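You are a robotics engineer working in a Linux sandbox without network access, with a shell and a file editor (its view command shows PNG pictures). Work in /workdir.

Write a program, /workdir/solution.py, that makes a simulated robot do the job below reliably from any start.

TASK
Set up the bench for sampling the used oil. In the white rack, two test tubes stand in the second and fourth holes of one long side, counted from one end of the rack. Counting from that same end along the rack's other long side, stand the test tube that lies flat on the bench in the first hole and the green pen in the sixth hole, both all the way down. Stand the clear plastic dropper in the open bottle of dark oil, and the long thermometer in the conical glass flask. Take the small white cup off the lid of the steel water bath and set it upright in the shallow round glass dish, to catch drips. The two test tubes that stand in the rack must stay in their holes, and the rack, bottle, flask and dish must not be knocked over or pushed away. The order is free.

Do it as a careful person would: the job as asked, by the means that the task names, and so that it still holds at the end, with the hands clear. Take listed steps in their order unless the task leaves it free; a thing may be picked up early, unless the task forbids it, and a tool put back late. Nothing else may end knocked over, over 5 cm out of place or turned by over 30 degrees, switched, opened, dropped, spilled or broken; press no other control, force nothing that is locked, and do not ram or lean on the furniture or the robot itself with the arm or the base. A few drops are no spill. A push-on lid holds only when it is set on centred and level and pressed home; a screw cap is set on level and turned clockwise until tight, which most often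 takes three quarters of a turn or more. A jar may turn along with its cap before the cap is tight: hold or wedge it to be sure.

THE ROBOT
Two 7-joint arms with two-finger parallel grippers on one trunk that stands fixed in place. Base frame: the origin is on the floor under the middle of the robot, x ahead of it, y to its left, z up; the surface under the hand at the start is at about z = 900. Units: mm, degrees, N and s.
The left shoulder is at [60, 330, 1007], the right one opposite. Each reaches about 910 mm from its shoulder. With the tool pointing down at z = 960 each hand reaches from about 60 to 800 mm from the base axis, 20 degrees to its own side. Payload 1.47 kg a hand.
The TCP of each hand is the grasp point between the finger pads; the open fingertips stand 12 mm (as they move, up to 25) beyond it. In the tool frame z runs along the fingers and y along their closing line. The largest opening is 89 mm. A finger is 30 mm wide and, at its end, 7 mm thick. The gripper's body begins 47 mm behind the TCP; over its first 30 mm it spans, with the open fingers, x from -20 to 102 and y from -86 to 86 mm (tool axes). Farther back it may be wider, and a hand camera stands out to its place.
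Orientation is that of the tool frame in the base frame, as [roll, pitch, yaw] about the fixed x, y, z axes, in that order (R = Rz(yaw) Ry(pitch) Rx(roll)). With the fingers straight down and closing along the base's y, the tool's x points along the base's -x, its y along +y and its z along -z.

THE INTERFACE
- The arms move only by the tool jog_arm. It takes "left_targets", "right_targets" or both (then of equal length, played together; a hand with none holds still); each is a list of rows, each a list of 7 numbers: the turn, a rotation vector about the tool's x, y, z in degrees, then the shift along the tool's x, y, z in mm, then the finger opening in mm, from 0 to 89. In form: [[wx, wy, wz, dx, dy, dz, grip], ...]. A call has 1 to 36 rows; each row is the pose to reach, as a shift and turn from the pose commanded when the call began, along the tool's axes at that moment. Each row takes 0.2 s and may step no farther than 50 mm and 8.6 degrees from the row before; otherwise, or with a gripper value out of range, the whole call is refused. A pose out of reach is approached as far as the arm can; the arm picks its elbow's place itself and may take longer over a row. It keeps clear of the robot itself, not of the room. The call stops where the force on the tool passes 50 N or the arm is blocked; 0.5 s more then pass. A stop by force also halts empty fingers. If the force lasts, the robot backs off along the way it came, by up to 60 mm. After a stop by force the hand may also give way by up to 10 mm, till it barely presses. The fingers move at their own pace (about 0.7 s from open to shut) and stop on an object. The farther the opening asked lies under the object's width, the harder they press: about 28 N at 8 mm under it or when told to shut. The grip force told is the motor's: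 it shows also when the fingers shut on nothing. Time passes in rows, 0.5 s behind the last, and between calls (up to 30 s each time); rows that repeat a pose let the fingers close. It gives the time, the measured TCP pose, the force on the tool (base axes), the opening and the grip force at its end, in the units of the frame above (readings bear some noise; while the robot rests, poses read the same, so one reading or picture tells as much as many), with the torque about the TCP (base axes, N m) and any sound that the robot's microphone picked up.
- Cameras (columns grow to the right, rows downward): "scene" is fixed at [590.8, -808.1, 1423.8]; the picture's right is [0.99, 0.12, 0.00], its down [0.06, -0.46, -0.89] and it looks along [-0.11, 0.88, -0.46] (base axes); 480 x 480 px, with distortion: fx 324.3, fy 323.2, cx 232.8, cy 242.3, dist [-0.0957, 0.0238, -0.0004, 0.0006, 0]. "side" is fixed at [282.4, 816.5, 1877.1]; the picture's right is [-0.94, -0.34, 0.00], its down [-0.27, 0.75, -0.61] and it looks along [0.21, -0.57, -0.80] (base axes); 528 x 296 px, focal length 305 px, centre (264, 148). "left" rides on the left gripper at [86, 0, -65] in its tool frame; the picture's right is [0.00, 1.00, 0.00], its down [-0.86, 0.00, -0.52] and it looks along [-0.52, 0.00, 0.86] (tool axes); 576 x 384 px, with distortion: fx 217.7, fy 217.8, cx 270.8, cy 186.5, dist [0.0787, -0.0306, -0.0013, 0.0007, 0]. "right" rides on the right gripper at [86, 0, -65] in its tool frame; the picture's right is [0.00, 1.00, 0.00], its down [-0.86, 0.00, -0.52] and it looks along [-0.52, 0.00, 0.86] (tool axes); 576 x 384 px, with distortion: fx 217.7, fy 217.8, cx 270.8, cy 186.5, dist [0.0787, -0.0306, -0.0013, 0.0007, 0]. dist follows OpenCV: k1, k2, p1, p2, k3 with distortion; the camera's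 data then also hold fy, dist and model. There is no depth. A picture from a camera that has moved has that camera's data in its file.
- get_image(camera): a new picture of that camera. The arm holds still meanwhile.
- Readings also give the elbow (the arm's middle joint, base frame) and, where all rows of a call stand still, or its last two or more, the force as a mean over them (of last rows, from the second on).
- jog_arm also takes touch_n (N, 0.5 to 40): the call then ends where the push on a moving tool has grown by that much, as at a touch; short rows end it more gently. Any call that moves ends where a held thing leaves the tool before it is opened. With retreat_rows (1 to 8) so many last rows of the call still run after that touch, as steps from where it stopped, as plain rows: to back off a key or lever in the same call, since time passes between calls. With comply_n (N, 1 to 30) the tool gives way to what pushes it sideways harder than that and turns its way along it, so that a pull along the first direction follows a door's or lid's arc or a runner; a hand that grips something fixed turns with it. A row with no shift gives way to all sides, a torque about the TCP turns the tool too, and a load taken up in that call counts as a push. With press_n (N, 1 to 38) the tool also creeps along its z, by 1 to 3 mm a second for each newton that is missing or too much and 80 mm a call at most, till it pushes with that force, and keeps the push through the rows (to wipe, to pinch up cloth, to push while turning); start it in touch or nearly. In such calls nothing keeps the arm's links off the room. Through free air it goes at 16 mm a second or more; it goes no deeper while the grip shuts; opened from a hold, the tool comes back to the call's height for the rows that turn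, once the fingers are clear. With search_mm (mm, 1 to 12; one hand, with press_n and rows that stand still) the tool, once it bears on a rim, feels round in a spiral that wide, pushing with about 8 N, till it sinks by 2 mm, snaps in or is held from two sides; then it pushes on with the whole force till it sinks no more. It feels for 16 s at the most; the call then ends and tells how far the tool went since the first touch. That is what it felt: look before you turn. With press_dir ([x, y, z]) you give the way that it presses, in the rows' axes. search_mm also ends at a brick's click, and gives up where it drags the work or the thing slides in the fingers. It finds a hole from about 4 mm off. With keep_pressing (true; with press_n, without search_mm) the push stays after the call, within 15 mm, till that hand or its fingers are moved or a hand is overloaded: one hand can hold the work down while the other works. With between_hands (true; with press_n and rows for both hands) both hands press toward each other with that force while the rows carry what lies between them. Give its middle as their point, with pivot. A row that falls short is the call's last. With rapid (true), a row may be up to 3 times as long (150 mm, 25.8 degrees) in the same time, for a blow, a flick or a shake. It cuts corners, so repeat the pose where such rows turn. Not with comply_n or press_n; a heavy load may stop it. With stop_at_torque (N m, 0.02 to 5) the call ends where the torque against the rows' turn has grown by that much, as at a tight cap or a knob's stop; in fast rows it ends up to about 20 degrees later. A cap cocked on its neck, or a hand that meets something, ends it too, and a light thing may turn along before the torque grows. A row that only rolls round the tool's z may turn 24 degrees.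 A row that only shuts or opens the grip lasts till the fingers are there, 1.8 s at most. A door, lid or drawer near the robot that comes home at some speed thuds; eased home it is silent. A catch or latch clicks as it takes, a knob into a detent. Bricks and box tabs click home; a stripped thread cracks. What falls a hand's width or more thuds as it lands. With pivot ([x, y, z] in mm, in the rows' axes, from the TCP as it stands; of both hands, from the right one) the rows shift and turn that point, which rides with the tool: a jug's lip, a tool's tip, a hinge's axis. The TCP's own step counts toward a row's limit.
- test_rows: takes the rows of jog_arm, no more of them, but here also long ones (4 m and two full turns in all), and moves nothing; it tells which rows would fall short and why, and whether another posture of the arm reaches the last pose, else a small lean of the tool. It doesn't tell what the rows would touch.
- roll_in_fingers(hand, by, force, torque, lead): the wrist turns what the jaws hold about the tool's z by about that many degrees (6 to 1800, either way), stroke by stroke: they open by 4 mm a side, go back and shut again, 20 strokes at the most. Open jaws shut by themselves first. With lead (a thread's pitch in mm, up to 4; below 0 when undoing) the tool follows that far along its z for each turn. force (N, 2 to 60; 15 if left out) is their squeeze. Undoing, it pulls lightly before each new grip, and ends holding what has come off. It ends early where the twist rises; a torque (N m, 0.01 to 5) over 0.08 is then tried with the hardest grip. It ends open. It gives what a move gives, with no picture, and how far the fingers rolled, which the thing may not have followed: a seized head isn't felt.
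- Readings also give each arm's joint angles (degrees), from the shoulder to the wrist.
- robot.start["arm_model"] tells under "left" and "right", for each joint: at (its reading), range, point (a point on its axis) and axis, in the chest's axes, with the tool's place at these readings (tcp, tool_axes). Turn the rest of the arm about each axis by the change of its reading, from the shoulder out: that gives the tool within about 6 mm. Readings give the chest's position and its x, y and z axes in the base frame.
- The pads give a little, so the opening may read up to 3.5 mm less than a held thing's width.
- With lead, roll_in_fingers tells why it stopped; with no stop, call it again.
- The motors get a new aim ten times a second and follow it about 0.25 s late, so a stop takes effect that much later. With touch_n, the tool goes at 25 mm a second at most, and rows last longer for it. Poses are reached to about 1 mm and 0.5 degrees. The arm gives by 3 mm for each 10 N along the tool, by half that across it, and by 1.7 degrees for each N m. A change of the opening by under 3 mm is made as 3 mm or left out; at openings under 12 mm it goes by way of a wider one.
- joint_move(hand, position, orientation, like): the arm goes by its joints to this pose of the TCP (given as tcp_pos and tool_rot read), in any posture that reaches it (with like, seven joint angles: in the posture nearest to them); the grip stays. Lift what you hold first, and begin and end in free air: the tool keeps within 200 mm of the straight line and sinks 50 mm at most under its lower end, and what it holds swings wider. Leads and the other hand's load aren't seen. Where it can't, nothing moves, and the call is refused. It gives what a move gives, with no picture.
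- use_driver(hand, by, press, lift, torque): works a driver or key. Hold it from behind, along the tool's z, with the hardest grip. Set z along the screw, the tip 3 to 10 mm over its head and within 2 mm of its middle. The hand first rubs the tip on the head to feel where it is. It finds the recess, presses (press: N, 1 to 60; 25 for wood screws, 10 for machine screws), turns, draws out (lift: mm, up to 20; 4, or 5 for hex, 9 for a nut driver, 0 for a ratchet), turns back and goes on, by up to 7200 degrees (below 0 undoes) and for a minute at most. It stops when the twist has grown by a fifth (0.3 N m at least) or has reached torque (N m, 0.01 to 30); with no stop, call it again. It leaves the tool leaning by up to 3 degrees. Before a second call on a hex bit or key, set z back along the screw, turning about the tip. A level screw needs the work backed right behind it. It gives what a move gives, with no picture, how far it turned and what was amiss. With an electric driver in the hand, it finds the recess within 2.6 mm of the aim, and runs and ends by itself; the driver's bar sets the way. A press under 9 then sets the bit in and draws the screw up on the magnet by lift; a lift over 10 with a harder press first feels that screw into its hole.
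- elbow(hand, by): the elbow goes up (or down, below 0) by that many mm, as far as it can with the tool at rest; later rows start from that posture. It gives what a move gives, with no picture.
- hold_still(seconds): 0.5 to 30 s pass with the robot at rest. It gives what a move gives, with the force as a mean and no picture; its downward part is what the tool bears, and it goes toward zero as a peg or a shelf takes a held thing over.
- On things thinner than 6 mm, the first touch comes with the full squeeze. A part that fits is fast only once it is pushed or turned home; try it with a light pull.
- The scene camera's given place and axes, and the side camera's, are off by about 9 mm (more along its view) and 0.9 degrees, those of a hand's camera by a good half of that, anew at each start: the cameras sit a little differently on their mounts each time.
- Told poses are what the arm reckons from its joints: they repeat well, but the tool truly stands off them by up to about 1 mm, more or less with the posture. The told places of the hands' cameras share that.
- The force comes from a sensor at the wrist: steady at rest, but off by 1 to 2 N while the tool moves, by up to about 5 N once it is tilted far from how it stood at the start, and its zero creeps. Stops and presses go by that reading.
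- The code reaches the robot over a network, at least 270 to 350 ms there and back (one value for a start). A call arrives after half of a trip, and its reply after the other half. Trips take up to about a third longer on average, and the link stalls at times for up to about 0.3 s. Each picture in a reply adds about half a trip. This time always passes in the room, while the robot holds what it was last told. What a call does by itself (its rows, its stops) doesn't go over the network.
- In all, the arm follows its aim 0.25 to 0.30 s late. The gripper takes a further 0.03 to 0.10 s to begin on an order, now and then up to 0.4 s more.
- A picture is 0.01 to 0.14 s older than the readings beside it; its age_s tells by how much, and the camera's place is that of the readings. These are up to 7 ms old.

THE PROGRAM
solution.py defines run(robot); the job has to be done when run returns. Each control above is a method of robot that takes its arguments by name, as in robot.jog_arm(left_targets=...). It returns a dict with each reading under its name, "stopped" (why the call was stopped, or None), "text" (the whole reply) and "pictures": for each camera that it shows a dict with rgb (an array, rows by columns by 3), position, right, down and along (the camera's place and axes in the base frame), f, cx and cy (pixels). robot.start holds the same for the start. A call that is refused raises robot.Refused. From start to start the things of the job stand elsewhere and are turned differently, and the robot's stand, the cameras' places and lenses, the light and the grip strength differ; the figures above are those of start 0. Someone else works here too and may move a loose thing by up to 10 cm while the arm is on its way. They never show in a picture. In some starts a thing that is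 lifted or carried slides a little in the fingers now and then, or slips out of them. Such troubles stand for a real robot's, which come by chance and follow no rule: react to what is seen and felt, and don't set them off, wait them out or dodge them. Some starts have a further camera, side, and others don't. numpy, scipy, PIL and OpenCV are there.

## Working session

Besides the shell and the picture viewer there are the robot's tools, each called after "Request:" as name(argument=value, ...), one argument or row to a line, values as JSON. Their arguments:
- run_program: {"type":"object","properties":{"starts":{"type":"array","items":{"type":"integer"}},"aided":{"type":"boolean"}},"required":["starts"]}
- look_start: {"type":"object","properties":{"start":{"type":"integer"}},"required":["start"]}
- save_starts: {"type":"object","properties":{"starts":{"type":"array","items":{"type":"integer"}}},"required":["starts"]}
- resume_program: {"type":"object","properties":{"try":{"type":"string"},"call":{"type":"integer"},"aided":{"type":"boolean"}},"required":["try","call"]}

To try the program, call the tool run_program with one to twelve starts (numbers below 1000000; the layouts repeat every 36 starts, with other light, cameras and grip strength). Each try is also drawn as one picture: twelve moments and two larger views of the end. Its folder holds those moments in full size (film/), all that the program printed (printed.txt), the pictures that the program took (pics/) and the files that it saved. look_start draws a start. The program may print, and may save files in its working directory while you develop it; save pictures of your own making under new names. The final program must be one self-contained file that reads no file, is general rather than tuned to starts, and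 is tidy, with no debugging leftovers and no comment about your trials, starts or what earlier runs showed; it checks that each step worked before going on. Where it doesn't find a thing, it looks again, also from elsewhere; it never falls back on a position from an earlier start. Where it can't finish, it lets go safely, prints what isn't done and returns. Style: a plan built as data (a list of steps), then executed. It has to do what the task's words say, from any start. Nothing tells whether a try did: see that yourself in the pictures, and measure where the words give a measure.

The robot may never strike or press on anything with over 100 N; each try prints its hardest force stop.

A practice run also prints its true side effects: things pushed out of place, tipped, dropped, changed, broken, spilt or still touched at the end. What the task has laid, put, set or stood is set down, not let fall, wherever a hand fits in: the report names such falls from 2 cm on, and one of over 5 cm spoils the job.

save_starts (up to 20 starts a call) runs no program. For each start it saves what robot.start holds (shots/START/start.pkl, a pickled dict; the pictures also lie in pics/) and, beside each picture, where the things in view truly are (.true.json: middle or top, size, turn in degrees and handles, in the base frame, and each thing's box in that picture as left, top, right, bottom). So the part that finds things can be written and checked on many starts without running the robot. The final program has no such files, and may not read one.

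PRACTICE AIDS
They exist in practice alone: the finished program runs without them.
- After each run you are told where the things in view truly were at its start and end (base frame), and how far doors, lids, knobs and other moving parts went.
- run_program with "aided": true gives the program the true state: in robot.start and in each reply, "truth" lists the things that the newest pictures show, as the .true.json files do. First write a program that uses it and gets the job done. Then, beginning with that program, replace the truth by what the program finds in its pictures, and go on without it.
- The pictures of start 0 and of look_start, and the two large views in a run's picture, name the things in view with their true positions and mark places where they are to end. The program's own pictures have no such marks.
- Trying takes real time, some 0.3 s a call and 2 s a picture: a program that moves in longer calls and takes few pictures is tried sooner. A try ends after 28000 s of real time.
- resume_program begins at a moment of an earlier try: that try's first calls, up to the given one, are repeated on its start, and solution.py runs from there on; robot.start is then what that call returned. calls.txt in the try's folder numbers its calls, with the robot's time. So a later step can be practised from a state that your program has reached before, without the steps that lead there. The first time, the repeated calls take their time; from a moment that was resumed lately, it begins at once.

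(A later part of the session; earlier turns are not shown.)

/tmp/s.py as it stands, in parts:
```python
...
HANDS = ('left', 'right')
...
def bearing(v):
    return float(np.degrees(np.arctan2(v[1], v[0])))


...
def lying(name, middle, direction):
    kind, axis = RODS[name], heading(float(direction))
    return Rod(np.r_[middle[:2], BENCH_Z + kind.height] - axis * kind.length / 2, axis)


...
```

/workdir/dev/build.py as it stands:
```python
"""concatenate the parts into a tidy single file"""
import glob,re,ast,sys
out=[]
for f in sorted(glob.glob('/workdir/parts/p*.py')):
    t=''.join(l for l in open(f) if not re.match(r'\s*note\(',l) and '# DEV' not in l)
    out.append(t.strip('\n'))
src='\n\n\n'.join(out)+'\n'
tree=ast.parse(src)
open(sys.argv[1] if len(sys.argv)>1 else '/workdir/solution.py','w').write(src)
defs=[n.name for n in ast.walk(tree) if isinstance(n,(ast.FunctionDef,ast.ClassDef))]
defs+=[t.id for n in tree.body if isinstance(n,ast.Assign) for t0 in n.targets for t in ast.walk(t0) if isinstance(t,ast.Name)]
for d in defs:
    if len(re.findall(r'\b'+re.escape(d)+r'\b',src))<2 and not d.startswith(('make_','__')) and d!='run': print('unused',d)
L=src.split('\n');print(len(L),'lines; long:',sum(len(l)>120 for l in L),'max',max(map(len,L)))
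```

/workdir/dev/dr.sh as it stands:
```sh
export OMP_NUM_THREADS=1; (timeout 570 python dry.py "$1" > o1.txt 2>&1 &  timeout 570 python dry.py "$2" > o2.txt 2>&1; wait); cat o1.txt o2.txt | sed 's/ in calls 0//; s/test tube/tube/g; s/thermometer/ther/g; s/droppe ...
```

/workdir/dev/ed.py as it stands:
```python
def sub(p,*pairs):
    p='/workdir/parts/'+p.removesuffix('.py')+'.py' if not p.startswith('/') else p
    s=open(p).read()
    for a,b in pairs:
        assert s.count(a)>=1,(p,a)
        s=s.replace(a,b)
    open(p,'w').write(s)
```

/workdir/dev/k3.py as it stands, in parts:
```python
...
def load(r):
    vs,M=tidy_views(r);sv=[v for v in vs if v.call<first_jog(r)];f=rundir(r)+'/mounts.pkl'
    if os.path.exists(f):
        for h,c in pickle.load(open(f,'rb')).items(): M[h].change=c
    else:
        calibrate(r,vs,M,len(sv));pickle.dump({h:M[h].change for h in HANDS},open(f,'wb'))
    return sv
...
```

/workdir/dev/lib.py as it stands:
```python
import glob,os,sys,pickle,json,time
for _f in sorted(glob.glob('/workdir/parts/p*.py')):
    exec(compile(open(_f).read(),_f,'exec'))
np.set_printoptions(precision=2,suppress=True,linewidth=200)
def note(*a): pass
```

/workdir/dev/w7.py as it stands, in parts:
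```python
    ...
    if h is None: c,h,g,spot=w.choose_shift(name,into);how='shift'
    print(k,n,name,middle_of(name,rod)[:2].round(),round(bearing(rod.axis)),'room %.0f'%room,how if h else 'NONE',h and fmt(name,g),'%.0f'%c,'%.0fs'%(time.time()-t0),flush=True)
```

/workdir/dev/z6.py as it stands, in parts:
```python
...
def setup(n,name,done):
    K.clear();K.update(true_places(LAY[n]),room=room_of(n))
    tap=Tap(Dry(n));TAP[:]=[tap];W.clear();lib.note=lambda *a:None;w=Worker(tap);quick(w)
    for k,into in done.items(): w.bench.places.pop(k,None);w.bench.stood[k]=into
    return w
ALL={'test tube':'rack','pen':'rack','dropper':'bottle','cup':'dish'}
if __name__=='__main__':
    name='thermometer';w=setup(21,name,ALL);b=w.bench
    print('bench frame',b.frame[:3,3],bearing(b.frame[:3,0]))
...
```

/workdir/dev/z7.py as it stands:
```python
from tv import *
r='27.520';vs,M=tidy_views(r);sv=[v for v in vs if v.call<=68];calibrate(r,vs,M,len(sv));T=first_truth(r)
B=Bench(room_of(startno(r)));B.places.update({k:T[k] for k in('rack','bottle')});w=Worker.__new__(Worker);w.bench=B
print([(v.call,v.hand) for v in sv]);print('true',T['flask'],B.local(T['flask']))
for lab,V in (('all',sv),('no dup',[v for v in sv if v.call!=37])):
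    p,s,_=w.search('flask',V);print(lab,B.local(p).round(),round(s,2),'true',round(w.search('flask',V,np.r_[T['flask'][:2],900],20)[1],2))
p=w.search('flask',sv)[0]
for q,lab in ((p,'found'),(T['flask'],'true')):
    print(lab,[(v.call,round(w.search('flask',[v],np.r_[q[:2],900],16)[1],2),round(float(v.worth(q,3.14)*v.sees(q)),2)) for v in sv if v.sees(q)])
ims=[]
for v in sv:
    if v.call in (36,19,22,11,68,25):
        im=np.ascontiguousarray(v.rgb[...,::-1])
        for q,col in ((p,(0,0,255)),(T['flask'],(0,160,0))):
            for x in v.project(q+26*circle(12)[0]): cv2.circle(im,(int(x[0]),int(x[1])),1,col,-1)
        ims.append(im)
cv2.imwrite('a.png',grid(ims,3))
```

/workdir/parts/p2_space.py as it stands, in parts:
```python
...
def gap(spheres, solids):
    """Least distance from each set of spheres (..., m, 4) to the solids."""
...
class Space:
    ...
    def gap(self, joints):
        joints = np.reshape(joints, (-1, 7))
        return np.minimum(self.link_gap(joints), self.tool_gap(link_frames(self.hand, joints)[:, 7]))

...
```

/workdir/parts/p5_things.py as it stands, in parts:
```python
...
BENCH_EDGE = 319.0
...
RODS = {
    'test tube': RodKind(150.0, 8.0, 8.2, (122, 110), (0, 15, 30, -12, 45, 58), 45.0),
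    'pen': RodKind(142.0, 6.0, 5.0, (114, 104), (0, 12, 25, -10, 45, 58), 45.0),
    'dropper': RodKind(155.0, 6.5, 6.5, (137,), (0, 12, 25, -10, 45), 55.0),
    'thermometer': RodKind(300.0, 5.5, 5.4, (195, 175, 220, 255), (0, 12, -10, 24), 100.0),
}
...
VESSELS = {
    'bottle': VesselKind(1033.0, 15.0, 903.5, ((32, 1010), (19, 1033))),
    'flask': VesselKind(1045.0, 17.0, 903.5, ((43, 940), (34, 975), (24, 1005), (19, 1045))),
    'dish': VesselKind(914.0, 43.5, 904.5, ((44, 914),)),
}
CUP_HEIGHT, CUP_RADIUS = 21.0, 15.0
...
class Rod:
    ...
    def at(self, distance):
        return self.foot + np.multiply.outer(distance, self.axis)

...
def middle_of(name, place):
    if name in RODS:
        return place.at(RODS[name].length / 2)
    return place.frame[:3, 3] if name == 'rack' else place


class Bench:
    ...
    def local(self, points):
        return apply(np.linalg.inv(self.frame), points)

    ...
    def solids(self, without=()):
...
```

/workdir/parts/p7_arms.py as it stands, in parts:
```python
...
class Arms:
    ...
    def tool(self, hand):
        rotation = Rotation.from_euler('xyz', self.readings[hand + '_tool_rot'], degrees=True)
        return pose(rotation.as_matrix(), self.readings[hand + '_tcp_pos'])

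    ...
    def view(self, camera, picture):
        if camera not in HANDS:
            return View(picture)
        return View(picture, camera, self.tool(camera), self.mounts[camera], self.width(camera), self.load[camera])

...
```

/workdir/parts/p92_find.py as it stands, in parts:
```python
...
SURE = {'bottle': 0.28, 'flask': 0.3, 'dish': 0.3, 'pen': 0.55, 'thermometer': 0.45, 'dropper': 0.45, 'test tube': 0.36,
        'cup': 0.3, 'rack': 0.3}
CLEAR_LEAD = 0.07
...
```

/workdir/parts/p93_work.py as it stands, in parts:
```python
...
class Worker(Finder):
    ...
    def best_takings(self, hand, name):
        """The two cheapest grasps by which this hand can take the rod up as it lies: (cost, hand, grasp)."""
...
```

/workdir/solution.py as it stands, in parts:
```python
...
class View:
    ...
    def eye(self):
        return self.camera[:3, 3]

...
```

```bash
cd /workdir/dev; cat ed.py; cat > /tmp/e.py <<'E'
from ed import sub
sub('p92_find',
("""CLEAR_LEAD = 0.07
""","""CLEAR_LEAD = 0.07
PLAINLY = 1.4  # the arms steer by the vessels' places, so one that shows less than this much over that gets a close look
"""),
("""        chosen = []
        for _ in range(12):
            gains =""","""        chosen, taken = [], [view.tool for view in views]
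        for _ in range(12):
            options = {hand: [option for option in options[hand] if is_new(option[0], taken)] for hand in HANDS}
            gains ="""),
("""            chosen.append((hand, posture, way))
""","""            chosen.append((hand, posture, way))
            taken = way[1]
"""),
("""def eyes_of(views):
    return [view.eye for view in views]
""","""def eyes_of(views):
    return [view.eye for view in views]


def is_new(tool, others):
    return all(np.linalg.norm(tool[:3, 3] - other[:3, 3]) > 30 for other in others)
"""),
("""            return clear & (bench.local(points)[..., 0] > BENCH_EDGE + 3)
""","""            return clear & (bench.local(points)[..., 0] > BENCH_EDGE + (30 if name in TALL_VESSELS else 3))
"""),
("""            if (score > SURE[name] and lead > CLEAR_LEAD) or (not looks_left and score > 0.7 * SURE[name]):
""","""            sure = SURE[name] * (PLAINLY if name in VESSELS and not close else 1.0)
            if (score > sure and lead > CLEAR_LEAD) or (not looks_left and score > 0.7 * SURE[name]):
"""),
("for tall in ('rack', 'bottle', 'flask')","for tall in ('rack', *TALL_VESSELS)"),
("        for vessel in ('bottle', 'flask'):","        for vessel in TALL_VESSELS:"),
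)
sub('p5_things',("CUP_HEIGHT, CUP_RADIUS =","TALL_VESSELS = ('bottle', 'flask')\nCUP_HEIGHT, CUP_RADIUS ="))
E
PYTHONPATH=. python /tmp/e.py; grep -n "PLAINLY\|TALL_V\|is_new" ../parts/*
cat > k4.py <<'E'
# how often a dropped rod can be taken up again
from z6 import *
TR=sum((pickle.load(open(f,'rb')) for f in ('/tmp/tr0.pkl','/tmp/tr1.pkl')),[])
name=sys.argv[1];T=[t for t in TR if t[1]==name];rng=np.random.default_rng(int(sys.argv[2]));ORDER=list(ALL)+['thermometer']
done={k:ALL[k] for k in ORDER[:ORDER.index(name)]};out=[]
while len(out)<int(sys.argv[3]):
    t=T[rng.integers(len(T))];w=setup(t[0],name,done);b=w.bench
    rod=lying(name,np.array(t[3:5])+rng.normal(0,70 if name=='thermometer' else 45,2),rng.uniform(0,360))
    line=np.c_[rod.at(np.linspace(0,RODS[name].length,15)),np.full(15,5.)]
    if gap(line,b.solids((name,'bench')))<0 or b.local(middle_of(name,rod))[0]<BENCH_EDGE: continue
    b.places[name]=rod;t0=time.time()
    ok=any(w.best_takings(h,name) for h in HANDS)
    out.append((t[0],rod.foot,rod.axis,ok))
    if not ok: print(len(out),t[0],middle_of(name,rod).round(),round(bearing(rod.axis)),'room %.0f'%gap(line,b.solids((name,'bench'))),round(time.time()-t0),flush=True)
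    pickle.dump(out,open(f'/tmp/drop_{name[:3]}{sys.argv[2]}.pkl','wb'))
print(name,len(out),sum(o[3] for o in out))
E
export OMP_NUM_THREADS=1; (timeout 560 python k4.py thermometer 0 100 > o1.txt 2>&1 & timeout 560 python k4.py pen 0 100 > o2.txt 2>&1; wait); cat o1.txt o2.txt
```

```text
def sub(p,*pairs):
    p='/workdir/parts/'+p.removesuffix('.py')+'.py' if not p.startswith('/') else p
    s=open(p).read()
    for a,b in pairs:
        assert s.count(a)>=1,(p,a)
        s=s.replace(a,b)
    open(p,'w').write(s)
../parts/p5_things.py:70:TALL_VESSELS = ('bottle', 'flask')
../parts/p92_find.py:7:PLAINLY = 1.4  # the arms steer by the vessels' places, so one that shows less than this much over that gets a close look
../parts/p92_find.py:19:def is_new(tool, others):
../parts/p92_find.py:52:            options = {hand: [option for option in options[hand] if is_new(option[0], taken)] for hand in HANDS}
../parts/p92_find.py:127:            return clear & (bench.local(points)[..., 0] > BENCH_EDGE + (30 if name in TALL_VESSELS else 3))
../parts/p92_find.py:145:            sure = SURE[name] * (PLAINLY if name in VESSELS and not close else 1.0)
../parts/p92_find.py:197:                if all(tall in self.bench.places for tall in ('rack', *TALL_VESSELS)):
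../parts/p92_find.py:246:        for vessel in TALL_VESSELS:
19 35 [ 792. -380.  905.] -176 room 36 3
47 21 [ 801. -649.  905.] -152 room 21 7
69 5 [ 805. -220.  905.] 170 room 1 3
93 34 [ 959. -225.  905.] -71 room 13 3
thermometer 100 96
42 24 [ 616. -151.  905.] -64 room 15 0
45 8 [ 783. -176.  905.] 95 room 14 2
61 5 [ 846. -241.  905.] 138 room 2 1
100 22 [871.  43. 905.] 40 room 27 1
pen 100 96
```

```bash
cd /workdir/dev; python - <<'E'
from ed import sub
sub('p92_find',("PLAINLY = 1.4  # the arms steer by the vessels' places, so one that shows less than this much over that gets a close look",
"PLAINLY = 1.4  # a vessel that scores under this multiple of that gets a close look, as the arms must steer round it"))
E
python z7.py | head -4; export OMP_NUM_THREADS=1; G="XXX" bash dr.sh "[16,30,4]" "[21,5,17]"; python build.py /tmp/v4.py; python unused.py 2>&1 | tail -5; diff /tmp/v4.py ../solution.py
```

```text
[(0, 'left'), (0, 'right'), (11, 'left'), (14, 'left'), (17, 'left'), (19, 'left'), (22, 'left'), (25, 'left'), (36, 'left'), (37, 'left'), (51, 'right'), (55, 'right'), (60, 'right'), (68, 'left')]
true [ 796.  385. 1045.] [ 785.67 -240.6  1045.  ]
all [ 787. -241. 1043.] 0.24 true 0.33
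no dup [ 787. -241. 1043.] 0.24 true 0.33

 16|real 32| ['v50', 't448']|
 30|real 35| ['v53', 't471']|
 4|real 33| ['v53', 't427']|
 21|real 48| ['v52', 't445']|
 5|real 39| ['v54', 't466']|
 17|real 39| ['v54', 't473']|2428 lines; long: 0 max 120
undefined set()
attrs never read set()
860d859
< TALL_VESSELS = ('bottle', 'flask')
1772d1770
< PLAINLY = 1.4  # a vessel that scores under this multiple of that gets a close look, as the arms must steer round it
1784,1787d1781
< def is_new(tool, others):
<     return all(np.linalg.norm(tool[:3, 3] - other[:3, 3]) > 30 for other in others)
< 
< 
1815c1809
<         chosen, taken = [], [view.tool for view in views]
---
>         chosen = []
1817d1810
<             options = {hand: [option for option in options[hand] if is_new(option[0], taken)] for hand in HANDS}
1829d1821
<             taken = way[1]
1890c1882
<             return clear & (bench.local(points)[..., 0] > BENCH_EDGE + (30 if name in TALL_VESSELS else 3))
---
>             return clear & (bench.local(points)[..., 0] > BENCH_EDGE + 3)
1906,1907c1898
<             sure = SURE[name] * (PLAINLY if name in VESSELS and not close else 1.0)
<             if (score > sure and lead > CLEAR_LEAD) or (not looks_left and score > 0.7 * SURE[name]):
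---
>             if (score > SURE[name] and lead > CLEAR_LEAD) or (not looks_left and score > 0.7 * SURE[name]):
1958c1949
<                 if all(tall in self.bench.places for tall in ('rack', *TALL_VESSELS)):
---
>                 if all(tall in self.bench.places for tall in ('rack', 'bottle', 'flask')):
2004c1995
<         for vessel in TALL_VESSELS:
---
>         for vessel in ('bottle', 'flask'):
```

Request:
look_start(
  start=551,
)

```text
start 551: the simulator could not run this start; take another
```

```bash
cd /workdir/dev; python - <<'E'
from ed import sub
sub('p92_find',("            taken = way[1]\n","            taken += way[1]\n"),
("""    return all(np.linalg.norm(tool[:3, 3] - other[:3, 3]) > 30 for other in others)""",
"""    return np.all(np.linalg.norm((np.reshape(others, (-1, 4, 4)) - tool)[:, :3, 3], axis=1) > 30)"""))
E
export OMP_NUM_THREADS=1; G="XXX" bash dr.sh "[16]" "[21]"; python build.py; python unused.py | tail -2; python -c "
from lib import *
print(is_new(np.eye(4),[]),is_new(np.eye(4),[np.eye(4)]))"; cp ../solution.py bak/solution_v4.py; cp -r ../parts bak/ctx11_v4
```

```text
 16|real 30| ['v50', 't448']|
 21|real 45| ['v52', 't445']|2428 lines; long: 0 max 120
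undefined set()
attrs never read set()
True False
```

Request:
run_program(
  starts=[520,527,528,530,532,533,535,537,538,539,540,541],
)

```text
start 520: the program ran to its end; ended at 506 s after 280 calls; force stops 0; side effects: none; picture: runs/029_start520/film.png
truly, at the start (base frame, mm): pen middle [597.0, 313.0, 905.0], turned -116.0 degrees; rk top [783.0, 496.0, 904.0], turned -56.0 degrees; dropper middle [499.0, 239.0, 907.0], turned -66.0 degrees; used engine oil bottle middle [754.0, 251.0, 966.0], turned 107.0 degrees; lab thermometer middle [377.0, 180.0, 905.0], turned 151.0 degrees; conical flask middle [796.0, 385.0, 972.0], turned 48.0 degrees; test tube middle [487.0, 562.0, 908.0], turned 137.0 degrees; rk top [698.0, 621.0, 904.0], turned -56.0 degrees; small white cup middle [-11.0, 887.0, 1198.0], turned -45.0 degrees; petri dish middle [240.0, 442.0, 907.0], turned 66.0 degrees; test tube middle [737.0, 615.0, 979.0], turned 178.0 degrees; test tube middle [771.0, 565.0, 979.0], turned 178.0 degrees
truly, at the end (base frame, mm): pen middle [775.0, 497.0, 975.0], turned -1.0 degrees; rk top [783.0, 496.0, 904.0], turned -56.0 degrees; dropper middle [752.0, 249.0, 981.0], turned 39.0 degrees; used engine oil bottle middle [754.0, 251.0, 966.0], turned 107.0 degrees; lab thermometer middle [795.0, 396.0, 1054.0], turned 95.0 degrees; conical flask middle [796.0, 385.0, 972.0], turned 48.0 degrees; test tube middle [692.0, 620.0, 979.0], turned -168.0 degrees; rk top [698.0, 621.0, 904.0], turned -56.0 degrees; small white cup middle [240.0, 439.0, 915.0], turned -16.0 degrees; petri dish middle [240.0, 442.0, 907.0], turned 66.0 degrees; test tube middle [737.0, 615.0, 979.0], turned 178.0 degrees; test tube middle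 [771.0, 565.0, 979.0], turned 179.0 degrees; warming bath return hose middle [277.0, 745.0, 1283.0]; steel bath lid middle [109.0, 760.0, 1207.0], turned -45.0 degrees
truly, parts that move: warming bath socket flap turns from 0 (shut) to 115 (open) degrees: 28.3 at the start, 28.3 to 28.3 on the way, 28.3 at the end; spare socket flap turns from 0 (shut) to 115 (open) degrees: -0 at the start, -0 to -0 on the way, -0 at the end; centrifuge lid turns from 0 (shut) to 100 (open) degrees: -0 at the start, -0 to -0 on the way, -0 at the end; centrifuge speed knob turns from 0 (shut) to 270 (open) degrees: 0 at the start, 0 to 0 on the way, 0 at the end; centrifuge power button slides from 0 (shut) to 2 (open) mm: -0 at the start, -0 to -0 on the way, -0 at the end; rotameter valve turns from 0 (shut) to 270 (open) degrees: 0 at the start, 0 to 0 on the way, 0 at the end; air pump knob turns from 0 (shut) to 270 (open) degrees: 0 at the start, 0 to 0 on the way, 0 at the end; warming bath switch turns from -10 (shut) to 10 (open) degrees: 10 at the start, 10 to 10 on the way, 10 at the end

start 527: the program ran to its end; ended at 567 s after 309 calls; force stops 0; side effects: none; picture: runs/029_start527/film.png
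truly, at the start (base frame, mm): pen middle [389.0, -124.0, 905.0], turned -96.0 degrees; rk top [686.0, -95.0, 904.0], turned -97.0 degrees; dropper middle [584.0, -32.0, 907.0], turned -133.0 degrees; used engine oil bottle middle [643.0, -262.0, 966.0], turned 155.0 degrees; lab thermometer middle [446.0, -56.0, 905.0], turned 92.0 degrees; conical flask middle [935.0, -218.0, 972.0], turned 68.0 degrees; test tube middle [569.0, 129.0, 908.0], turned -41.0 degrees; rk top [705.0, 55.0, 904.0], turned -97.0 degrees; small white cup middle [620.0, 685.0, 1198.0], turned -90.0 degrees; petri dish middle [426.0, 455.0, 907.0], turned 83.0 degrees; test tube middle [730.0, 24.0, 979.0], turned 137.0 degrees; test tube middle [722.0, -35.0, 979.0], turned 137.0 degrees; warming bath return hose middle [723.0, 380.0, 1283.0]; steel bath lid middle [615.0, 510.0, 1207.0], turned -90.0 degrees
truly, at the end (base frame, mm): pen middle [690.0, -99.0, 974.0], turned 128.0 degrees; rk top [686.0, -95.0, 904.0], turned -97.0 degrees; dropper middle [642.0, -260.0, 981.0], turned -41.0 degrees; used engine oil bottle middle [643.0, -262.0, 966.0], turned 155.0 degrees; lab thermometer middle [860.0, -190.0, 1054.0], turned -63.0 degrees; conical flask middle [856.0, -180.0, 972.0], turned 70.0 degrees; test tube middle [699.0, 57.0, 979.0], turned -177.0 degrees; rk top [705.0, 55.0, 904.0], turned -97.0 degrees; small white cup middle [426.0, 454.0, 915.0], turned 150.0 degrees; petri dish middle [426.0, 455.0, 907.0], turned 83.0 degrees; test tube middle [730.0, 25.0, 979.0], turned 137.0 degrees; test tube middle [722.0, -35.0, 979.0], turned 137.0 degrees
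truly, parts that move: air pump knob turns from 0 (shut) to 270 (open) degrees: 0 at the start, 0 to 0 on the way, 0 at the end; warming bath socket flap turns from 0 (shut) to 115 (open) degrees: 28.3 at the start, 28.3 to 28.3 on the way, 28.3 at the end; centrifuge lid turns from 0 (shut) to 100 (open) degrees: -0 at the start, -0 to -0 on the way, -0 at the end; centrifuge speed knob turns from 0 (shut) to 270 (open) degrees: 0 at the start, 0 to 0 on the way, 0 at the end; centrifuge power button slides from 0 (shut) to 2 (open) mm: -0 at the start, -0 to -0 on the way, -0 at the end; spare socket flap turns from 0 (shut) to 115 (open) degrees: -0 at the start, -0 to -0 on the way, -0 at the end; rotameter valve turns from 0 (shut) to 270 (open) degrees: 0 at the start, 0 to 0 on the way, 0 at the end; warming bath switch turns from -10 (shut) to 10 (open) degrees: 10 at the start, 10 to 10 on the way, 10 at the end

start 528: the program ran to its end; ended at 585 s after 302 calls; force stops 0; side effects: none; picture: runs/029_start528/film.png
truly, at the start (base frame, mm): pen middle [451.0, -384.0, 905.0], turned 49.0 degrees; rk top [678.0, -173.0, 904.0], turned -60.0 degrees; dropper middle [430.0, -188.0, 907.0], turned -117.0 degrees; used engine oil bottle middle [629.0, -352.0, 966.0], turned 67.0 degrees; lab thermometer middle [370.0, -124.0, 905.0], turned -90.0 degrees; conical flask middle [873.0, -299.0, 972.0], turned 173.0 degrees; test tube middle [480.0, 46.0, 908.0], turned -159.0 degrees; rk top [602.0, -43.0, 904.0], turned -60.0 degrees; small white cup middle [570.0, 635.0, 1198.0], turned -90.0 degrees; petri dish middle [439.0, 168.0, 907.0], turned -68.0 degrees; test tube middle [641.0, -52.0, 979.0], turned 174.0 degrees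; test tube middle [671.0, -104.0, 979.0], turned 174.0 degrees; warming bath return hose middle [673.0, 330.0, 1283.0]; test tube rack middle [654.0, -100.0, 937.0], turned -60.0 degrees; steel bath lid middle [565.0, 460.0, 1207.0], turned -90.0 degrees; warming bath cord middle [892.0, 117.0, 1148.0]
truly, at the end (base frame, mm): pen middle [670.0, -172.0, 975.0], turned 1.0 degrees; rk top [678.0, -173.0, 904.0], turned -60.0 degrees; dropper middle [626.0, -351.0, 981.0], turned -21.0 degrees; used engine oil bottle middle [629.0, -352.0, 966.0], turned 67.0 degrees; lab thermometer middle [883.0, -296.0, 1054.0], turned 3.0 degrees; conical flask middle [873.0, -299.0, 972.0], turned 173.0 degrees; test tube middle [598.0, -45.0, 979.0], turned -149.0 degrees; rk top [602.0, -43.0, 904.0], turned -60.0 degrees; small white cup middle [435.0, 169.0, 915.0], turned -122.0 degrees; petri dish middle [439.0, 168.0, 907.0], turned -68.0 degrees; test tube middle [641.0, -52.0, 979.0], turned 174.0 degrees; test tube middle [671.0, -104.0, 979.0], turned 174.0 degrees
truly, parts that move: rotameter valve turns from 0 (shut) to 270 (open) degrees: 0 at the start, 0 to 0 on the way, 0 at the end; centrifuge speed knob turns from 0 (shut) to 270 (open) degrees: 0 at the start, 0 to 0 on the way, 0 at the end; centrifuge lid turns from 0 (shut) to 100 (open) degrees: -0 at the start, -0 to -0 on the way, -0 at the end; warming bath socket flap turns from 0 (shut) to 115 (open) degrees: 28.3 at the start, 28.3 to 28.3 on the way, 28.3 at the end; centrifuge power button slides from 0 (shut) to 2 (open) mm: -0 at the start, -0 to -0 on the way, -0 at the end; warming bath switch turns from -10 (shut) to 10 (open) degrees: 10 at the start, 10 to 10 on the way, 10 at the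 end; centre boss thumb screw turns from 0 (shut) to 180 (open) degrees: -0 at the start, -0 to -0 on the way, -0 at the end; centre boss wing screw turns from 0 (shut) to 180 (open) degrees: 0 at the start, 0 to 0 on the way, 0 at the end

start 530: the program ran to its end; ended at 672 s after 327 calls; force stops 0; side effects: none; picture: runs/029_start530/film.png
truly, at the start (base frame, mm): pen middle [330.0, -422.0, 905.0], turned -177.0 degrees; rk top [325.0, -560.0, 904.0], turned 154.0 degrees; dropper middle [163.0, -525.0, 907.0], turned -110.0 degrees; used engine oil bottle middle [200.0, -646.0, 966.0], turned -62.0 degrees; lab thermometer middle [240.0, -344.0, 905.0], turned -136.0 degrees; conical flask middle [480.0, -748.0, 972.0], turned -132.0 degrees; test tube middle [446.0, -452.0, 908.0], turned -133.0 degrees; rk top [460.0, -626.0, 904.0], turned 154.0 degrees; small white cup middle [852.0, -24.0, 1198.0], turned -135.0 degrees; petri dish middle [542.0, -59.0, 907.0], turned 87.0 degrees; test tube middle [423.0, -640.0, 979.0], turned 28.0 degrees; test tube middle [369.0, -614.0, 979.0], turned 28.0 degrees; steel bath lid middle [724.0, -144.0, 1207.0], turned -135.0 degrees
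truly, at the end (base frame, mm): pen middle [330.0, -554.0, 974.0], turned -131.0 degrees; rk top [325.0, -560.0, 904.0], turned 154.0 degrees; dropper middle [198.0, -646.0, 981.0], turned 10.0 degrees; used engine oil bottle middle [201.0, -646.0, 966.0], turned -62.0 degrees; lab thermometer middle [484.0, -758.0, 1053.0], turned -63.0 degrees; conical flask middle [480.0, -748.0, 972.0], turned -132.0 degrees; test tube middle [463.0, -622.0, 979.0], turned 50.0 degrees; rk top [460.0, -626.0, 904.0], turned 154.0 degrees; small white cup middle [540.0, -60.0, 915.0], turned -153.0 degrees; petri dish middle [542.0, -59.0, 907.0], turned 87.0 degrees; test tube middle [423.0, -640.0, 979.0], turned 28.0 degrees; test tube middle [369.0, -614.0, 979.0], turned 28.0 degrees
truly, parts that move: rotameter valve turns from 0 (shut) to 270 (open) degrees: 0 at the start, 0 to 0 on the way, 0 at the end; air pump knob turns from 0 (shut) to 270 (open) degrees: 0 at the start, 0 to 0 on the way, 0 at the end; centrifuge lid turns from 0 (shut) to 100 (open) degrees: -0 at the start, -0 to -0 on the way, -0 at the end; centrifuge speed knob turns from 0 (shut) to 270 (open) degrees: 0 at the start, 0 to 0 on the way, 0 at the end; centrifuge power button slides from 0 (shut) to 2 (open) mm: -0 at the start, -0 to -0 on the way, -0 at the end; upper boss wing screw turns from 0 (shut) to 180 (open) degrees: 0 at the start, 0 to 0 on the way, 0 at the end; warming bath socket flap turns from 0 (shut) to 115 (open) degrees: 28.3 at the start, 28.3 to 28.3 on the way, 28.3 at the end; warming bath switch turns from -10 (shut) to 10 (open) degrees: 10 at the start, 10 to 10 on the way, 10 at the end

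start 532: the program ran to its end; ended at 636 s after 321 calls; force stops 0; side effects: none; picture: runs/029_start532/film.png
truly, at the start (base frame, mm): pen middle [460.0, -45.0, 905.0], turned -85.0 degrees; rk top [653.0, -248.0, 904.0], turned -19.0 degrees; dropper middle [418.0, -398.0, 907.0], turned -157.0 degrees; used engine oil bottle middle [569.0, -383.0, 966.0], turned -144.0 degrees; lab thermometer middle [360.0, -111.0, 905.0], turned -98.0 degrees; conical flask middle [915.0, -214.0, 972.0], turned 102.0 degrees; test tube middle [400.0, 125.0, 908.0], turned -112.0 degrees; rk top [510.0, -199.0, 904.0], turned -19.0 degrees; small white cup middle [570.0, 635.0, 1198.0], turned -90.0 degrees; petri dish middle [525.0, 134.0, 907.0], turned 169.0 degrees; test tube middle [545.0, -180.0, 979.0], turned -145.0 degrees; test tube middle [602.0, -200.0, 979.0], turned -145.0 degrees; warming bath return hose middle [673.0, 330.0, 1283.0]
truly, at the end (base frame, mm): pen middle [650.0, -241.0, 973.0], turned -79.0 degrees; rk top [653.0, -248.0, 904.0], turned -19.0 degrees; dropper middle [566.0, -382.0, 981.0], turned -45.0 degrees; used engine oil bottle middle [569.0, -383.0, 966.0], turned -144.0 degrees; lab thermometer middle [915.0, -225.0, 1054.0], turned -98.0 degrees; conical flask middle [915.0, -214.0, 972.0], turned 102.0 degrees; test tube middle [507.0, -199.0, 979.0], turned 142.0 degrees; rk top [510.0, -199.0, 904.0], turned -19.0 degrees; small white cup middle [525.0, 132.0, 915.0], turned -150.0 degrees; petri dish middle [525.0, 134.0, 907.0], turned 169.0 degrees; test tube middle [545.0, -180.0, 979.0], turned -145.0 degrees; test tube middle [602.0, -200.0, 979.0], turned -145.0 degrees
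truly, parts that move: rotameter valve turns from 0 (shut) to 270 (open) degrees: 0 at the start, 0 to 0 on the way, 0 at the end; air pump knob turns from 0 (shut) to 270 (open) degrees: 0 at the start, 0 to 0 on the way, 0 at the end; centrifuge speed knob turns from 0 (shut) to 270 (open) degrees: 0 at the start, 0 to 0 on the way, 0 at the end; centrifuge lid turns from 0 (shut) to 100 (open) degrees: -0 at the start, -0 to -0 on the way, -0 at the end; centrifuge power button slides from 0 (shut) to 2 (open) mm: -0 at the start, -0 to -0 on the way, -0 at the end; warming bath socket flap turns from 0 (shut) to 115 (open) degrees: 28.3 at the start, 28.3 to 28.3 on the way, 28.3 at the end; warming bath switch turns from -10 (shut) to 10 (open) degrees: 10 at the start, 10 to 10 on the way, 10 at the end; centre boss thumb screw turns from 0 (shut) to 180 (open) degrees: -0 at the start, -0 to -0 on the way, -0 at the end

start 533: the program ran to its end; ended at 546 s after 292 calls; force stops 0; side effects: none; picture: runs/029_start533/film.png
truly, at the start (base frame, mm): pen middle [667.0, -222.0, 905.0], turned 42.0 degrees; rk top [756.0, -102.0, 904.0], turned -84.0 degrees; dropper middle [645.0, 48.0, 907.0], turned 93.0 degrees; used engine oil bottle middle [527.0, -239.0, 966.0], turned 146.0 degrees; lab thermometer middle [403.0, -148.0, 905.0], turned -104.0 degrees; conical flask middle [885.0, -103.0, 972.0], turned -94.0 degrees; test tube middle [501.0, 115.0, 908.0], turned -42.0 degrees; rk top [740.0, 48.0, 904.0], turned -84.0 degrees; small white cup middle [620.0, 685.0, 1198.0], turned -90.0 degrees; petri dish middle [432.0, 433.0, 907.0], turned -115.0 degrees; test tube middle [771.0, 25.0, 979.0], turned 150.0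 degrees; test tube middle [778.0, -35.0, 979.0], turned 150.0 degrees
truly, at the end (base frame, mm): pen middle [749.0, -97.0, 975.0], turned -17.0 degrees; rk top [756.0, -102.0, 904.0], turned -84.0 degrees; dropper middle [525.0, -237.0, 981.0], turned -30.0 degrees; used engine oil bottle middle [527.0, -239.0, 966.0], turned 146.0 degrees; lab thermometer middle [896.0, -100.0, 1053.0], turned 21.0 degrees; conical flask middle [885.0, -103.0, 972.0], turned -94.0 degrees; test tube middle [741.0, 50.0, 979.0], turned 27.0 degrees; rk top [740.0, 48.0, 904.0], turned -84.0 degrees; small white cup middle [431.0, 432.0, 915.0], turned 150.0 degrees; petri dish middle [432.0, 433.0, 907.0], turned -115.0 degrees; test tube middle [771.0, 25.0, 979.0], turned 150.0 degrees; test tube middle [778.0, -35.0, 979.0], turned 150.0 degrees
truly, parts that move: warming bath switch turns from -10 (shut) to 10 (open) degrees: 10 at the start, 10 to 10 on the way, 10 at the end; warming bath temperature knob turns from 0 (shut) to 270 (open) degrees: 98 at the start, 98 to 98 on the way, 98 at the end; rotameter valve turns from 0 (shut) to 270 (open) degrees: 0 at the start, 0 to 0 on the way, 0 at the end; air pump knob turns from 0 (shut) to 270 (open) degrees: 0 at the start, 0 to 0 on the way, 0 at the end; centrifuge speed knob turns from 0 (shut) to 270 (open) degrees: 0 at the start, 0 to 0 on the way, 0 at the end; centrifuge lid turns from 0 (shut) to 100 (open) degrees: -0 at the start, -0 to -0 on the way, -0 at the end; centrifuge power button slides from 0 (shut) to 2 (open) mm: -0 at the start, -0 to -0 on the way, -0 at the end; warming bath socket flap turns from 0 (shut) to 115 (open) degrees: 28.3 at the start, 28.3 to 28.3 on the way, 28.3 at the end

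start 535: the program ran to its end; ended at 542 s after 296 calls; force stops 0; side effects: none; picture: runs/029_start535/film.png
truly, at the start (base frame, mm): pen middle [545.0, -190.0, 905.0], turned 85.0 degrees; rk top [705.0, -183.0, 904.0], turned -74.0 degrees; dropper middle [495.0, -301.0, 907.0], turned -78.0 degrees; used engine oil bottle middle [641.0, -279.0, 966.0], turned 129.0 degrees; lab thermometer middle [420.0, -133.0, 905.0], turned -90.0 degrees; conical flask middle [833.0, -146.0, 972.0], turned 125.0 degrees; test tube middle [505.0, -43.0, 908.0], turned 143.0 degrees; rk top [664.0, -38.0, 904.0], turned -74.0 degrees; small white cup middle [620.0, 635.0, 1198.0], turned -90.0 degrees; petri dish middle [485.0, 165.0, 907.0], turned 77.0 degrees; test tube middle [699.0, -56.0, 979.0], turned 160.0 degrees; test tube middle [716.0, -114.0, 979.0], turned 160.0 degrees; warming bath return hose middle [723.0, 330.0, 1283.0]; test tube rack middle [700.0, -106.0, 937.0], turned -74.0 degrees; steel bath lid middle [615.0, 460.0, 1207.0], turned -90.0 degrees
truly, at the end (base frame, mm): pen middle [712.0, -185.0, 974.0], turned 163.0 degrees; rk top [706.0, -183.0, 904.0], turned -74.0 degrees; dropper middle [639.0, -281.0, 981.0], turned 52.0 degrees; used engine oil bottle middle [641.0, -279.0, 966.0], turned 129.0 degrees; lab thermometer middle [843.0, -144.0, 1054.0], turned 27.0 degrees; conical flask middle [833.0, -146.0, 972.0], turned 125.0 degrees; test tube middle [659.0, -37.0, 979.0], turned 140.0 degrees; rk top [664.0, -38.0, 904.0], turned -74.0 degrees; small white cup middle [483.0, 164.0, 915.0], turned -121.0 degrees; petri dish middle [485.0, 165.0, 907.0], turned 77.0 degrees; test tube middle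 [699.0, -56.0, 979.0], turned 160.0 degrees; test tube middle [716.0, -114.0, 979.0], turned 160.0 degrees
truly, parts that move: warming bath socket flap turns from 0 (shut) to 115 (open) degrees: 28.3 at the start, 28.3 to 28.3 on the way, 28.3 at the end; centrifuge lid turns from 0 (shut) to 100 (open) degrees: -0 at the start, -0 to -0 on the way, -0 at the end; centrifuge speed knob turns from 0 (shut) to 270 (open) degrees: 0 at the start, 0 to 0 on the way, 0 at the end; centrifuge power button slides from 0 (shut) to 2 (open) mm: -0 at the start, -0 to -0 on the way, -0 at the end; warming bath switch turns from -10 (shut) to 10 (open) degrees: 10 at the start, 10 to 10 on the way, 10 at the end; rotameter valve turns from 0 (shut) to 270 (open) degrees: 0 at the start, 0 to 0 on the way, 0 at the end; air pump knob turns from 0 (shut) to 270 (open) degrees: 0 at the start, 0 to 0 on the way, 0 at the end; warming bath temperature knob turns from 0 (shut) to 270 (open) degrees: 98 at the start, 98 to 98 on the way, 98 at the end

start 537: the program ran to its end; ended at 524 s after 290 calls; force stops 0; side effects: none; picture: runs/029_start537/film.png
truly, at the start (base frame, mm): pen middle [604.0, -282.0, 905.0], turned 48.0 degrees; rk top [664.0, -131.0, 904.0], turned -145.0 degrees; dropper middle [469.0, -388.0, 907.0], turned -131.0 degrees; used engine oil bottle middle [709.0, -278.0, 966.0], turned 176.0 degrees; lab thermometer middle [470.0, -77.0, 905.0], turned -90.0 degrees; conical flask middle [909.0, -233.0, 972.0], turned 123.0 degrees; test tube middle [542.0, -5.0, 908.0], turned -61.0 degrees; rk top [788.0, -45.0, 904.0], turned -145.0 degrees; small white cup middle [670.0, 635.0, 1198.0], turned -90.0 degrees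; petri dish middle [564.0, 185.0, 907.0], turned 144.0 degrees; test tube middle [782.0, -84.0, 979.0], turned 89.0 degrees; test tube middle [733.0, -118.0, 979.0], turned 89.0 degrees; warming bath return hose middle [773.0, 330.0, 1283.0]; test tube rack middle [735.0, -101.0, 937.0], turned -145.0 degrees
truly, at the end (base frame, mm): pen middle [663.0, -137.0, 975.0], turned 93.0 degrees; rk top [664.0, -131.0, 904.0], turned -145.0 degrees; used engine oil bottle middle [709.0, -278.0, 966.0], turned 176.0 degrees; lab thermometer middle [920.0, -232.0, 1053.0], turned 12.0 degrees; conical flask middle [909.0, -233.0, 972.0], turned 123.0 degrees; test tube middle [789.0, -44.0, 979.0], turned 20.0 degrees; rk top [788.0, -45.0, 904.0], turned -145.0 degrees; small white cup middle [563.0, 185.0, 915.0], turned -135.0 degrees; petri dish middle [564.0, 185.0, 907.0], turned 144.0 degrees; test tube middle [782.0, -84.0, 979.0], turned 89.0 degrees; test tube middle [733.0, -118.0, 979.0], turned 89.0 degrees
truly, parts that move: warming bath socket flap turns from 0 (shut) to 115 (open) degrees: 28.3 at the start, 28.3 to 28.3 on the way, 28.3 at the end; centrifuge lid turns from 0 (shut) to 100 (open) degrees: -0 at the start, -0 to -0 on the way, -0 at the end; centrifuge speed knob turns from 0 (shut) to 270 (open) degrees: 0 at the start, 0 to 0 on the way, 0 at the end; centrifuge power button slides from 0 (shut) to 2 (open) mm: -0 at the start, -0 to -0 on the way, -0 at the end; warming bath switch turns from -10 (shut) to 10 (open) degrees: 10 at the start, 10 to 10 on the way, 10 at the end; rotameter valve turns from 0 (shut) to 270 (open) degrees: 0 at the start, 0 to 0 on the way, 0 at the end; air pump knob turns from 0 (shut) to 270 (open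) degrees: 0 at the start, 0 to 0 on the way, 0 at the end; warming bath temperature knob turns from 0 (shut) to 270 (open) degrees: 98 at the start, 98 to 98 on the way, 98 at the end

start 538: the program ran to its end; ended at 524 s after 280 calls; force stops 0; side effects: none; picture: runs/029_start538/film.png
truly, at the start (base frame, mm): pen middle [519.0, -49.0, 905.0], turned -164.0 degrees; rk top [647.0, 48.0, 904.0], turned -97.0 degrees; dropper middle [371.0, -101.0, 907.0], turned 5.0 degrees; used engine oil bottle middle [353.0, -174.0, 966.0], turned -35.0 degrees; lab thermometer middle [293.0, 141.0, 905.0], turned 81.0 degrees; conical flask middle [856.0, -57.0, 972.0], turned 175.0 degrees; test tube middle [535.0, 226.0, 908.0], turned -107.0 degrees; rk top [666.0, 198.0, 904.0], turned -97.0 degrees; small white cup middle [520.0, 835.0, 1198.0], turned -90.0 degrees; petri dish middle [388.0, 305.0, 907.0], turned -96.0 degrees; test tube middle [691.0, 168.0, 979.0], turned 137.0 degrees; test tube middle [683.0, 108.0, 979.0], turned 137.0 degrees; warming bath return hose middle [623.0, 530.0, 1283.0]; centrifuge lid middle [679.0, -380.0, 1076.0], turned to -0.0 degrees (shut 0.0, open 100.0)
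truly, at the end (base frame, mm): pen middle [639.0, 45.0, 975.0], turned 29.0 degrees; rk top [647.0, 48.0, 904.0], turned -97.0 degrees; dropper middle [351.0, -171.0, 981.0], turned -40.0 degrees; used engine oil bottle middle [353.0, -174.0, 966.0], turned -35.0 degrees; lab thermometer middle [864.0, -50.0, 1053.0], turned 36.0 degrees; conical flask middle [856.0, -57.0, 972.0], turned 175.0 degrees; test tube middle [664.0, 200.0, 979.0], turned 56.0 degrees; rk top [666.0, 198.0, 904.0], turned -97.0 degrees; small white cup middle [386.0, 304.0, 915.0], turned -75.0 degrees; petri dish middle [388.0, 305.0, 907.0], turned -96.0 degrees; test tube middle [691.0, 168.0, 979.0], turned 137.0 degrees; test tube middle [683.0, 108.0, 979.0], turned 137.0 degrees
truly, parts that move: centrifuge lid turns from 0 (shut) to 100 (open) degrees: -0 at the start, -0 to -0 on the way, -0 at the end; centrifuge speed knob turns from 0 (shut) to 270 (open) degrees: 0 at the start, 0 to 0 on the way, 0 at the end; centrifuge power button slides from 0 (shut) to 2 (open) mm: -0 at the start, -0 to -0 on the way, -0 at the end; warming bath socket flap turns from 0 (shut) to 115 (open) degrees: 28.3 at the start, 28.3 to 28.3 on the way, 28.3 at the end; warming bath switch turns from -10 (shut) to 10 (open) degrees: 10 at the start, 10 to 10 on the way, 10 at the end; warming bath temperature knob turns from 0 (shut) to 270 (open) degrees: 98 at the start, 98 to 98 on the way, 98 at the end; rotameter valve turns from 0 (shut) to 270 (open) degrees: 0 at the start, 0 to 0 on the way, 0 at the end; air pump knob turns from 0 (shut) to 270 (open) degrees: 0 at the start, 0 to 0 on the way, 0 at the end

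start 539: the program ran to its end; ended at 579 s after 299 calls; force stops 0; side effects: none; picture: runs/029_start539/film.png
truly, at the start (base frame, mm): pen middle [487.0, -332.0, 905.0], turned -39.0 degrees; rk top [581.0, -188.0, 904.0], turned -119.0 degrees; dropper middle [424.0, -60.0, 907.0], turned -106.0 degrees; used engine oil bottle middle [698.0, -313.0, 966.0], turned 159.0 degrees; lab thermometer middle [350.0, -340.0, 905.0], turned -109.0 degrees; conical flask middle [877.0, -139.0, 972.0], turned 65.0 degrees; test tube middle [456.0, 64.0, 908.0], turned 171.0 degrees; rk top [655.0, -56.0, 904.0], turned -119.0 degrees; small white cup middle [569.0, 635.0, 1198.0], turned -90.0 degrees; petri dish middle [352.0, 202.0, 907.0], turned -96.0 degrees; test tube middle [667.0, -94.0, 979.0], turned 115.0 degrees; test tube middle [638.0, -147.0, 979.0], turned 115.0 degrees; warming bath return hose middle [673.0, 330.0, 1283.0]; test tube rack middle [632.0, -130.0, 937.0], turned -119.0 degrees; steel bath lid middle [565.0, 460.0, 1207.0], turned -90.0 degrees; warming bath cord middle [892.0, 117.0, 1148.0]
truly, at the end (base frame, mm): pen middle [576.0, -192.0, 975.0], turned 61.0 degrees; rk top [581.0, -188.0, 904.0], turned -119.0 degrees; dropper middle [695.0, -313.0, 981.0], turned 41.0 degrees; used engine oil bottle middle [698.0, -313.0, 966.0], turned 159.0 degrees; lab thermometer middle [886.0, -133.0, 1054.0], turned 28.0 degrees; conical flask middle [877.0, -139.0, 972.0], turned 65.0 degrees; test tube middle [651.0, -53.0, 979.0], turned 147.0 degrees; rk top [655.0, -56.0, 904.0], turned -119.0 degrees; small white cup middle [349.0, 202.0, 915.0], turned -91.0 degrees; petri dish middle [352.0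, 202.0, 907.0], turned -96.0 degrees; test tube middle [667.0, -94.0, 979.0], turned 115.0 degrees; test tube middle [638.0, -147.0, 979.0], turned 115.0 degrees
truly, parts that move: warming bath switch turns from -10 (shut) to 10 (open) degrees: 10 at the start, 10 to 10 on the way, 10 at the end; warming bath socket flap turns from 0 (shut) to 115 (open) degrees: 28.3 at the start, 28.3 to 28.3 on the way, 28.3 at the end; warming bath temperature knob turns from 0 (shut) to 270 (open) degrees: 98 at the start, 98 to 98 on the way, 98 at the end; rotameter valve turns from 0 (shut) to 270 (open) degrees: 0 at the start, 0 to 0 on the way, 0 at the end; air pump knob turns from 0 (shut) to 270 (open) degrees: 0 at the start, 0 to 0 on the way, 0 at the end; centrifuge speed knob turns from 0 (shut) to 270 (open) degrees: 0 at the start, 0 to 0 on the way, 0 at the end; centrifuge power button slides from 0 (shut) to 2 (open) mm: -0 at the start, -0 to -0 on the way, -0 at the end; centrifuge lid turns from 0 (shut) to 100 (open) degrees: -0 at the start, -0 to -0 on the way, -0 at the end

start 540: the program ran to its end; ended at 809 s after 426 calls; force stops 0; side effects: none; picture: runs/029_start540/film.png
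truly, at the start (base frame, mm): pen middle [522.0, -181.0, 905.0], turned -77.0 degrees; rk top [641.0, -69.0, 904.0], turned -87.0 degrees; dropper middle [408.0, -309.0, 907.0], turned -153.0 degrees; used engine oil bottle middle [613.0, -226.0, 966.0], turned -131.0 degrees; lab thermometer middle [463.0, -59.0, 905.0], turned -84.0 degrees; conical flask middle [877.0, -109.0, 972.0], turned 174.0 degrees; test tube middle [529.0, 165.0, 908.0], turned 103.0 degrees; rk top [633.0, 81.0, 904.0], turned -87.0 degrees; small white cup middle [570.0, 685.0, 1198.0], turned -90.0 degrees; petri dish middle [392.0, 487.0, 907.0], turned -115.0 degrees; test tube middle [664.0, 56.0, 979.0], turned 147.0 degrees; test tube middle [667.0, -4.0, 979.0], turned 147.0 degrees
truly, at the end (base frame, mm): pen middle [633.0, -64.0, 974.0], turned -23.0 degrees; rk top [641.0, -69.0, 904.0], turned -87.0 degrees; dropper middle [609.0, -226.0, 981.0], turned -14.0 degrees; used engine oil bottle middle [613.0, -226.0, 966.0], turned -131.0 degrees; lab thermometer middle [887.0, -112.0, 1054.0], turned -13.0 degrees; conical flask middle [877.0, -109.0, 972.0], turned 174.0 degrees; test tube middle [628.0, 83.0, 979.0], turned 176.0 degrees; rk top [634.0, 81.0, 904.0], turned -87.0 degrees; small white cup middle [391.0, 489.0, 915.0], turned 149.0 degrees; petri dish middle [392.0, 487.0, 907.0], turned -115.0 degrees; test tube middle [664.0, 56.0, 979.0], turned 146.0 degrees; test tube middle [667.0, -4.0, 979.0], turned 147.0 degrees
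truly, parts that move: warming bath switch turns from -10 (shut) to 10 (open) degrees: 10 at the start, 10 to 10 on the way, 10 at the end; warming bath socket flap turns from 0 (shut) to 115 (open) degrees: 28.3 at the start, 28.3 to 28.3 on the way, 28.3 at the end; spare socket flap turns from 0 (shut) to 115 (open) degrees: -0 at the start, -0 to -0 on the way, -0 at the end; rotameter valve turns from 0 (shut) to 270 (open) degrees: 0 at the start, 0 to 0 on the way, 0 at the end; air pump knob turns from 0 (shut) to 270 (open) degrees: 0 at the start, 0 to 0 on the way, 0 at the end; centrifuge speed knob turns from 0 (shut) to 270 (open) degrees: 0 at the start, 0 to 0 on the way, 0 at the end; centrifuge power button slides from 0 (shut) to 2 (open) mm: -0 at the start, -0 to -0 on the way, -0 at the end; centrifuge lid turns from 0 (shut) to 100 (open) degrees: -0 at the start, -0 to -0 on the way, -0 at the end

start 541: the program ran to its end; ended at 532 s after 276 calls; force stops 0; side effects: none; picture: runs/029_start541/film.png
truly, at the start (base frame, mm): pen middle [467.0, -12.0, 905.0], turned 102.0 degrees; rk top [809.0, -188.0, 904.0], turned -55.0 degrees; dropper middle [340.0, -327.0, 907.0], turned 107.0 degrees; used engine oil bottle middle [526.0, -333.0, 966.0], turned -122.0 degrees; lab thermometer middle [376.0, -9.0, 905.0], turned 75.0 degrees; conical flask middle [599.0, -161.0, 972.0], turned 141.0 degrees; test tube middle [634.0, 72.0, 908.0], turned 157.0 degrees; rk top [722.0, -65.0, 904.0], turned -55.0 degrees; small white cup middle [570.0, 635.0, 1198.0], turned -90.0 degrees; petri dish middle [406.0, 265.0, 907.0], turned -104.0 degrees; test tube middle [761.0, -70.0, 979.0], turned 179.0 degrees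; test tube middle [796.0, -119.0, 979.0], turned 179.0 degrees; warming bath return hose middle [673.0, 330.0, 1283.0]; steel bath lid middle [565.0, 460.0, 1207.0], turned -90.0 degrees
truly, at the end (base frame, mm): pen middle [800.0, -188.0, 974.0], turned -15.0 degrees; rk top [809.0, -188.0, 904.0], turned -55.0 degrees; dropper middle [524.0, -331.0, 981.0], turned -70.0 degrees; used engine oil bottle middle [526.0, -333.0, 966.0], turned -122.0 degrees; lab thermometer middle [610.0, -163.0, 1053.0], turned -4.0 degrees; conical flask middle [599.0, -161.0, 972.0], turned 141.0 degrees; test tube middle [720.0, -63.0, 979.0], turned 28.0 degrees; rk top [722.0, -65.0, 904.0], turned -55.0 degrees; small white cup middle [405.0, 263.0, 915.0], turned -90.0 degrees; petri dish middle [406.0, 265.0, 907.0], turned -104.0 degrees; test tube middle [761.0, -70.0, 979.0], turned 179.0 degrees; test tube middle [796.0, -119.0, 979.0], turned 179.0 degrees
truly, parts that move: rotameter valve turns from 0 (shut) to 270 (open) degrees: 0 at the start, 0 to 0 on the way, 0 at the end; centrifuge speed knob turns from 0 (shut) to 270 (open) degrees: 0 at the start, 0 to 0 on the way, 0 at the end; centrifuge lid turns from 0 (shut) to 100 (open) degrees: -0 at the start, -0 to -0 on the way, -0 at the end; warming bath socket flap turns from 0 (shut) to 115 (open) degrees: 28.3 at the start, 28.3 to 28.3 on the way, 28.3 at the end; centrifuge power button slides from 0 (shut) to 2 (open) mm: -0 at the start, -0 to -0 on the way, -0 at the end; upper boss thumb screw turns from 0 (shut) to 180 (open) degrees: -0 at the start, -0 to -0 on the way, -0 at the end; upper boss wing screw turns from 0 (shut) to 180 (open) degrees: 0 at the start, 0 to 0 on the way, 0 at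 the end; centre boss thumb screw turns from 0 (shut) to 180 (open) degrees: -0 at the start, -0 to -0 on the way, -0 at the end
```

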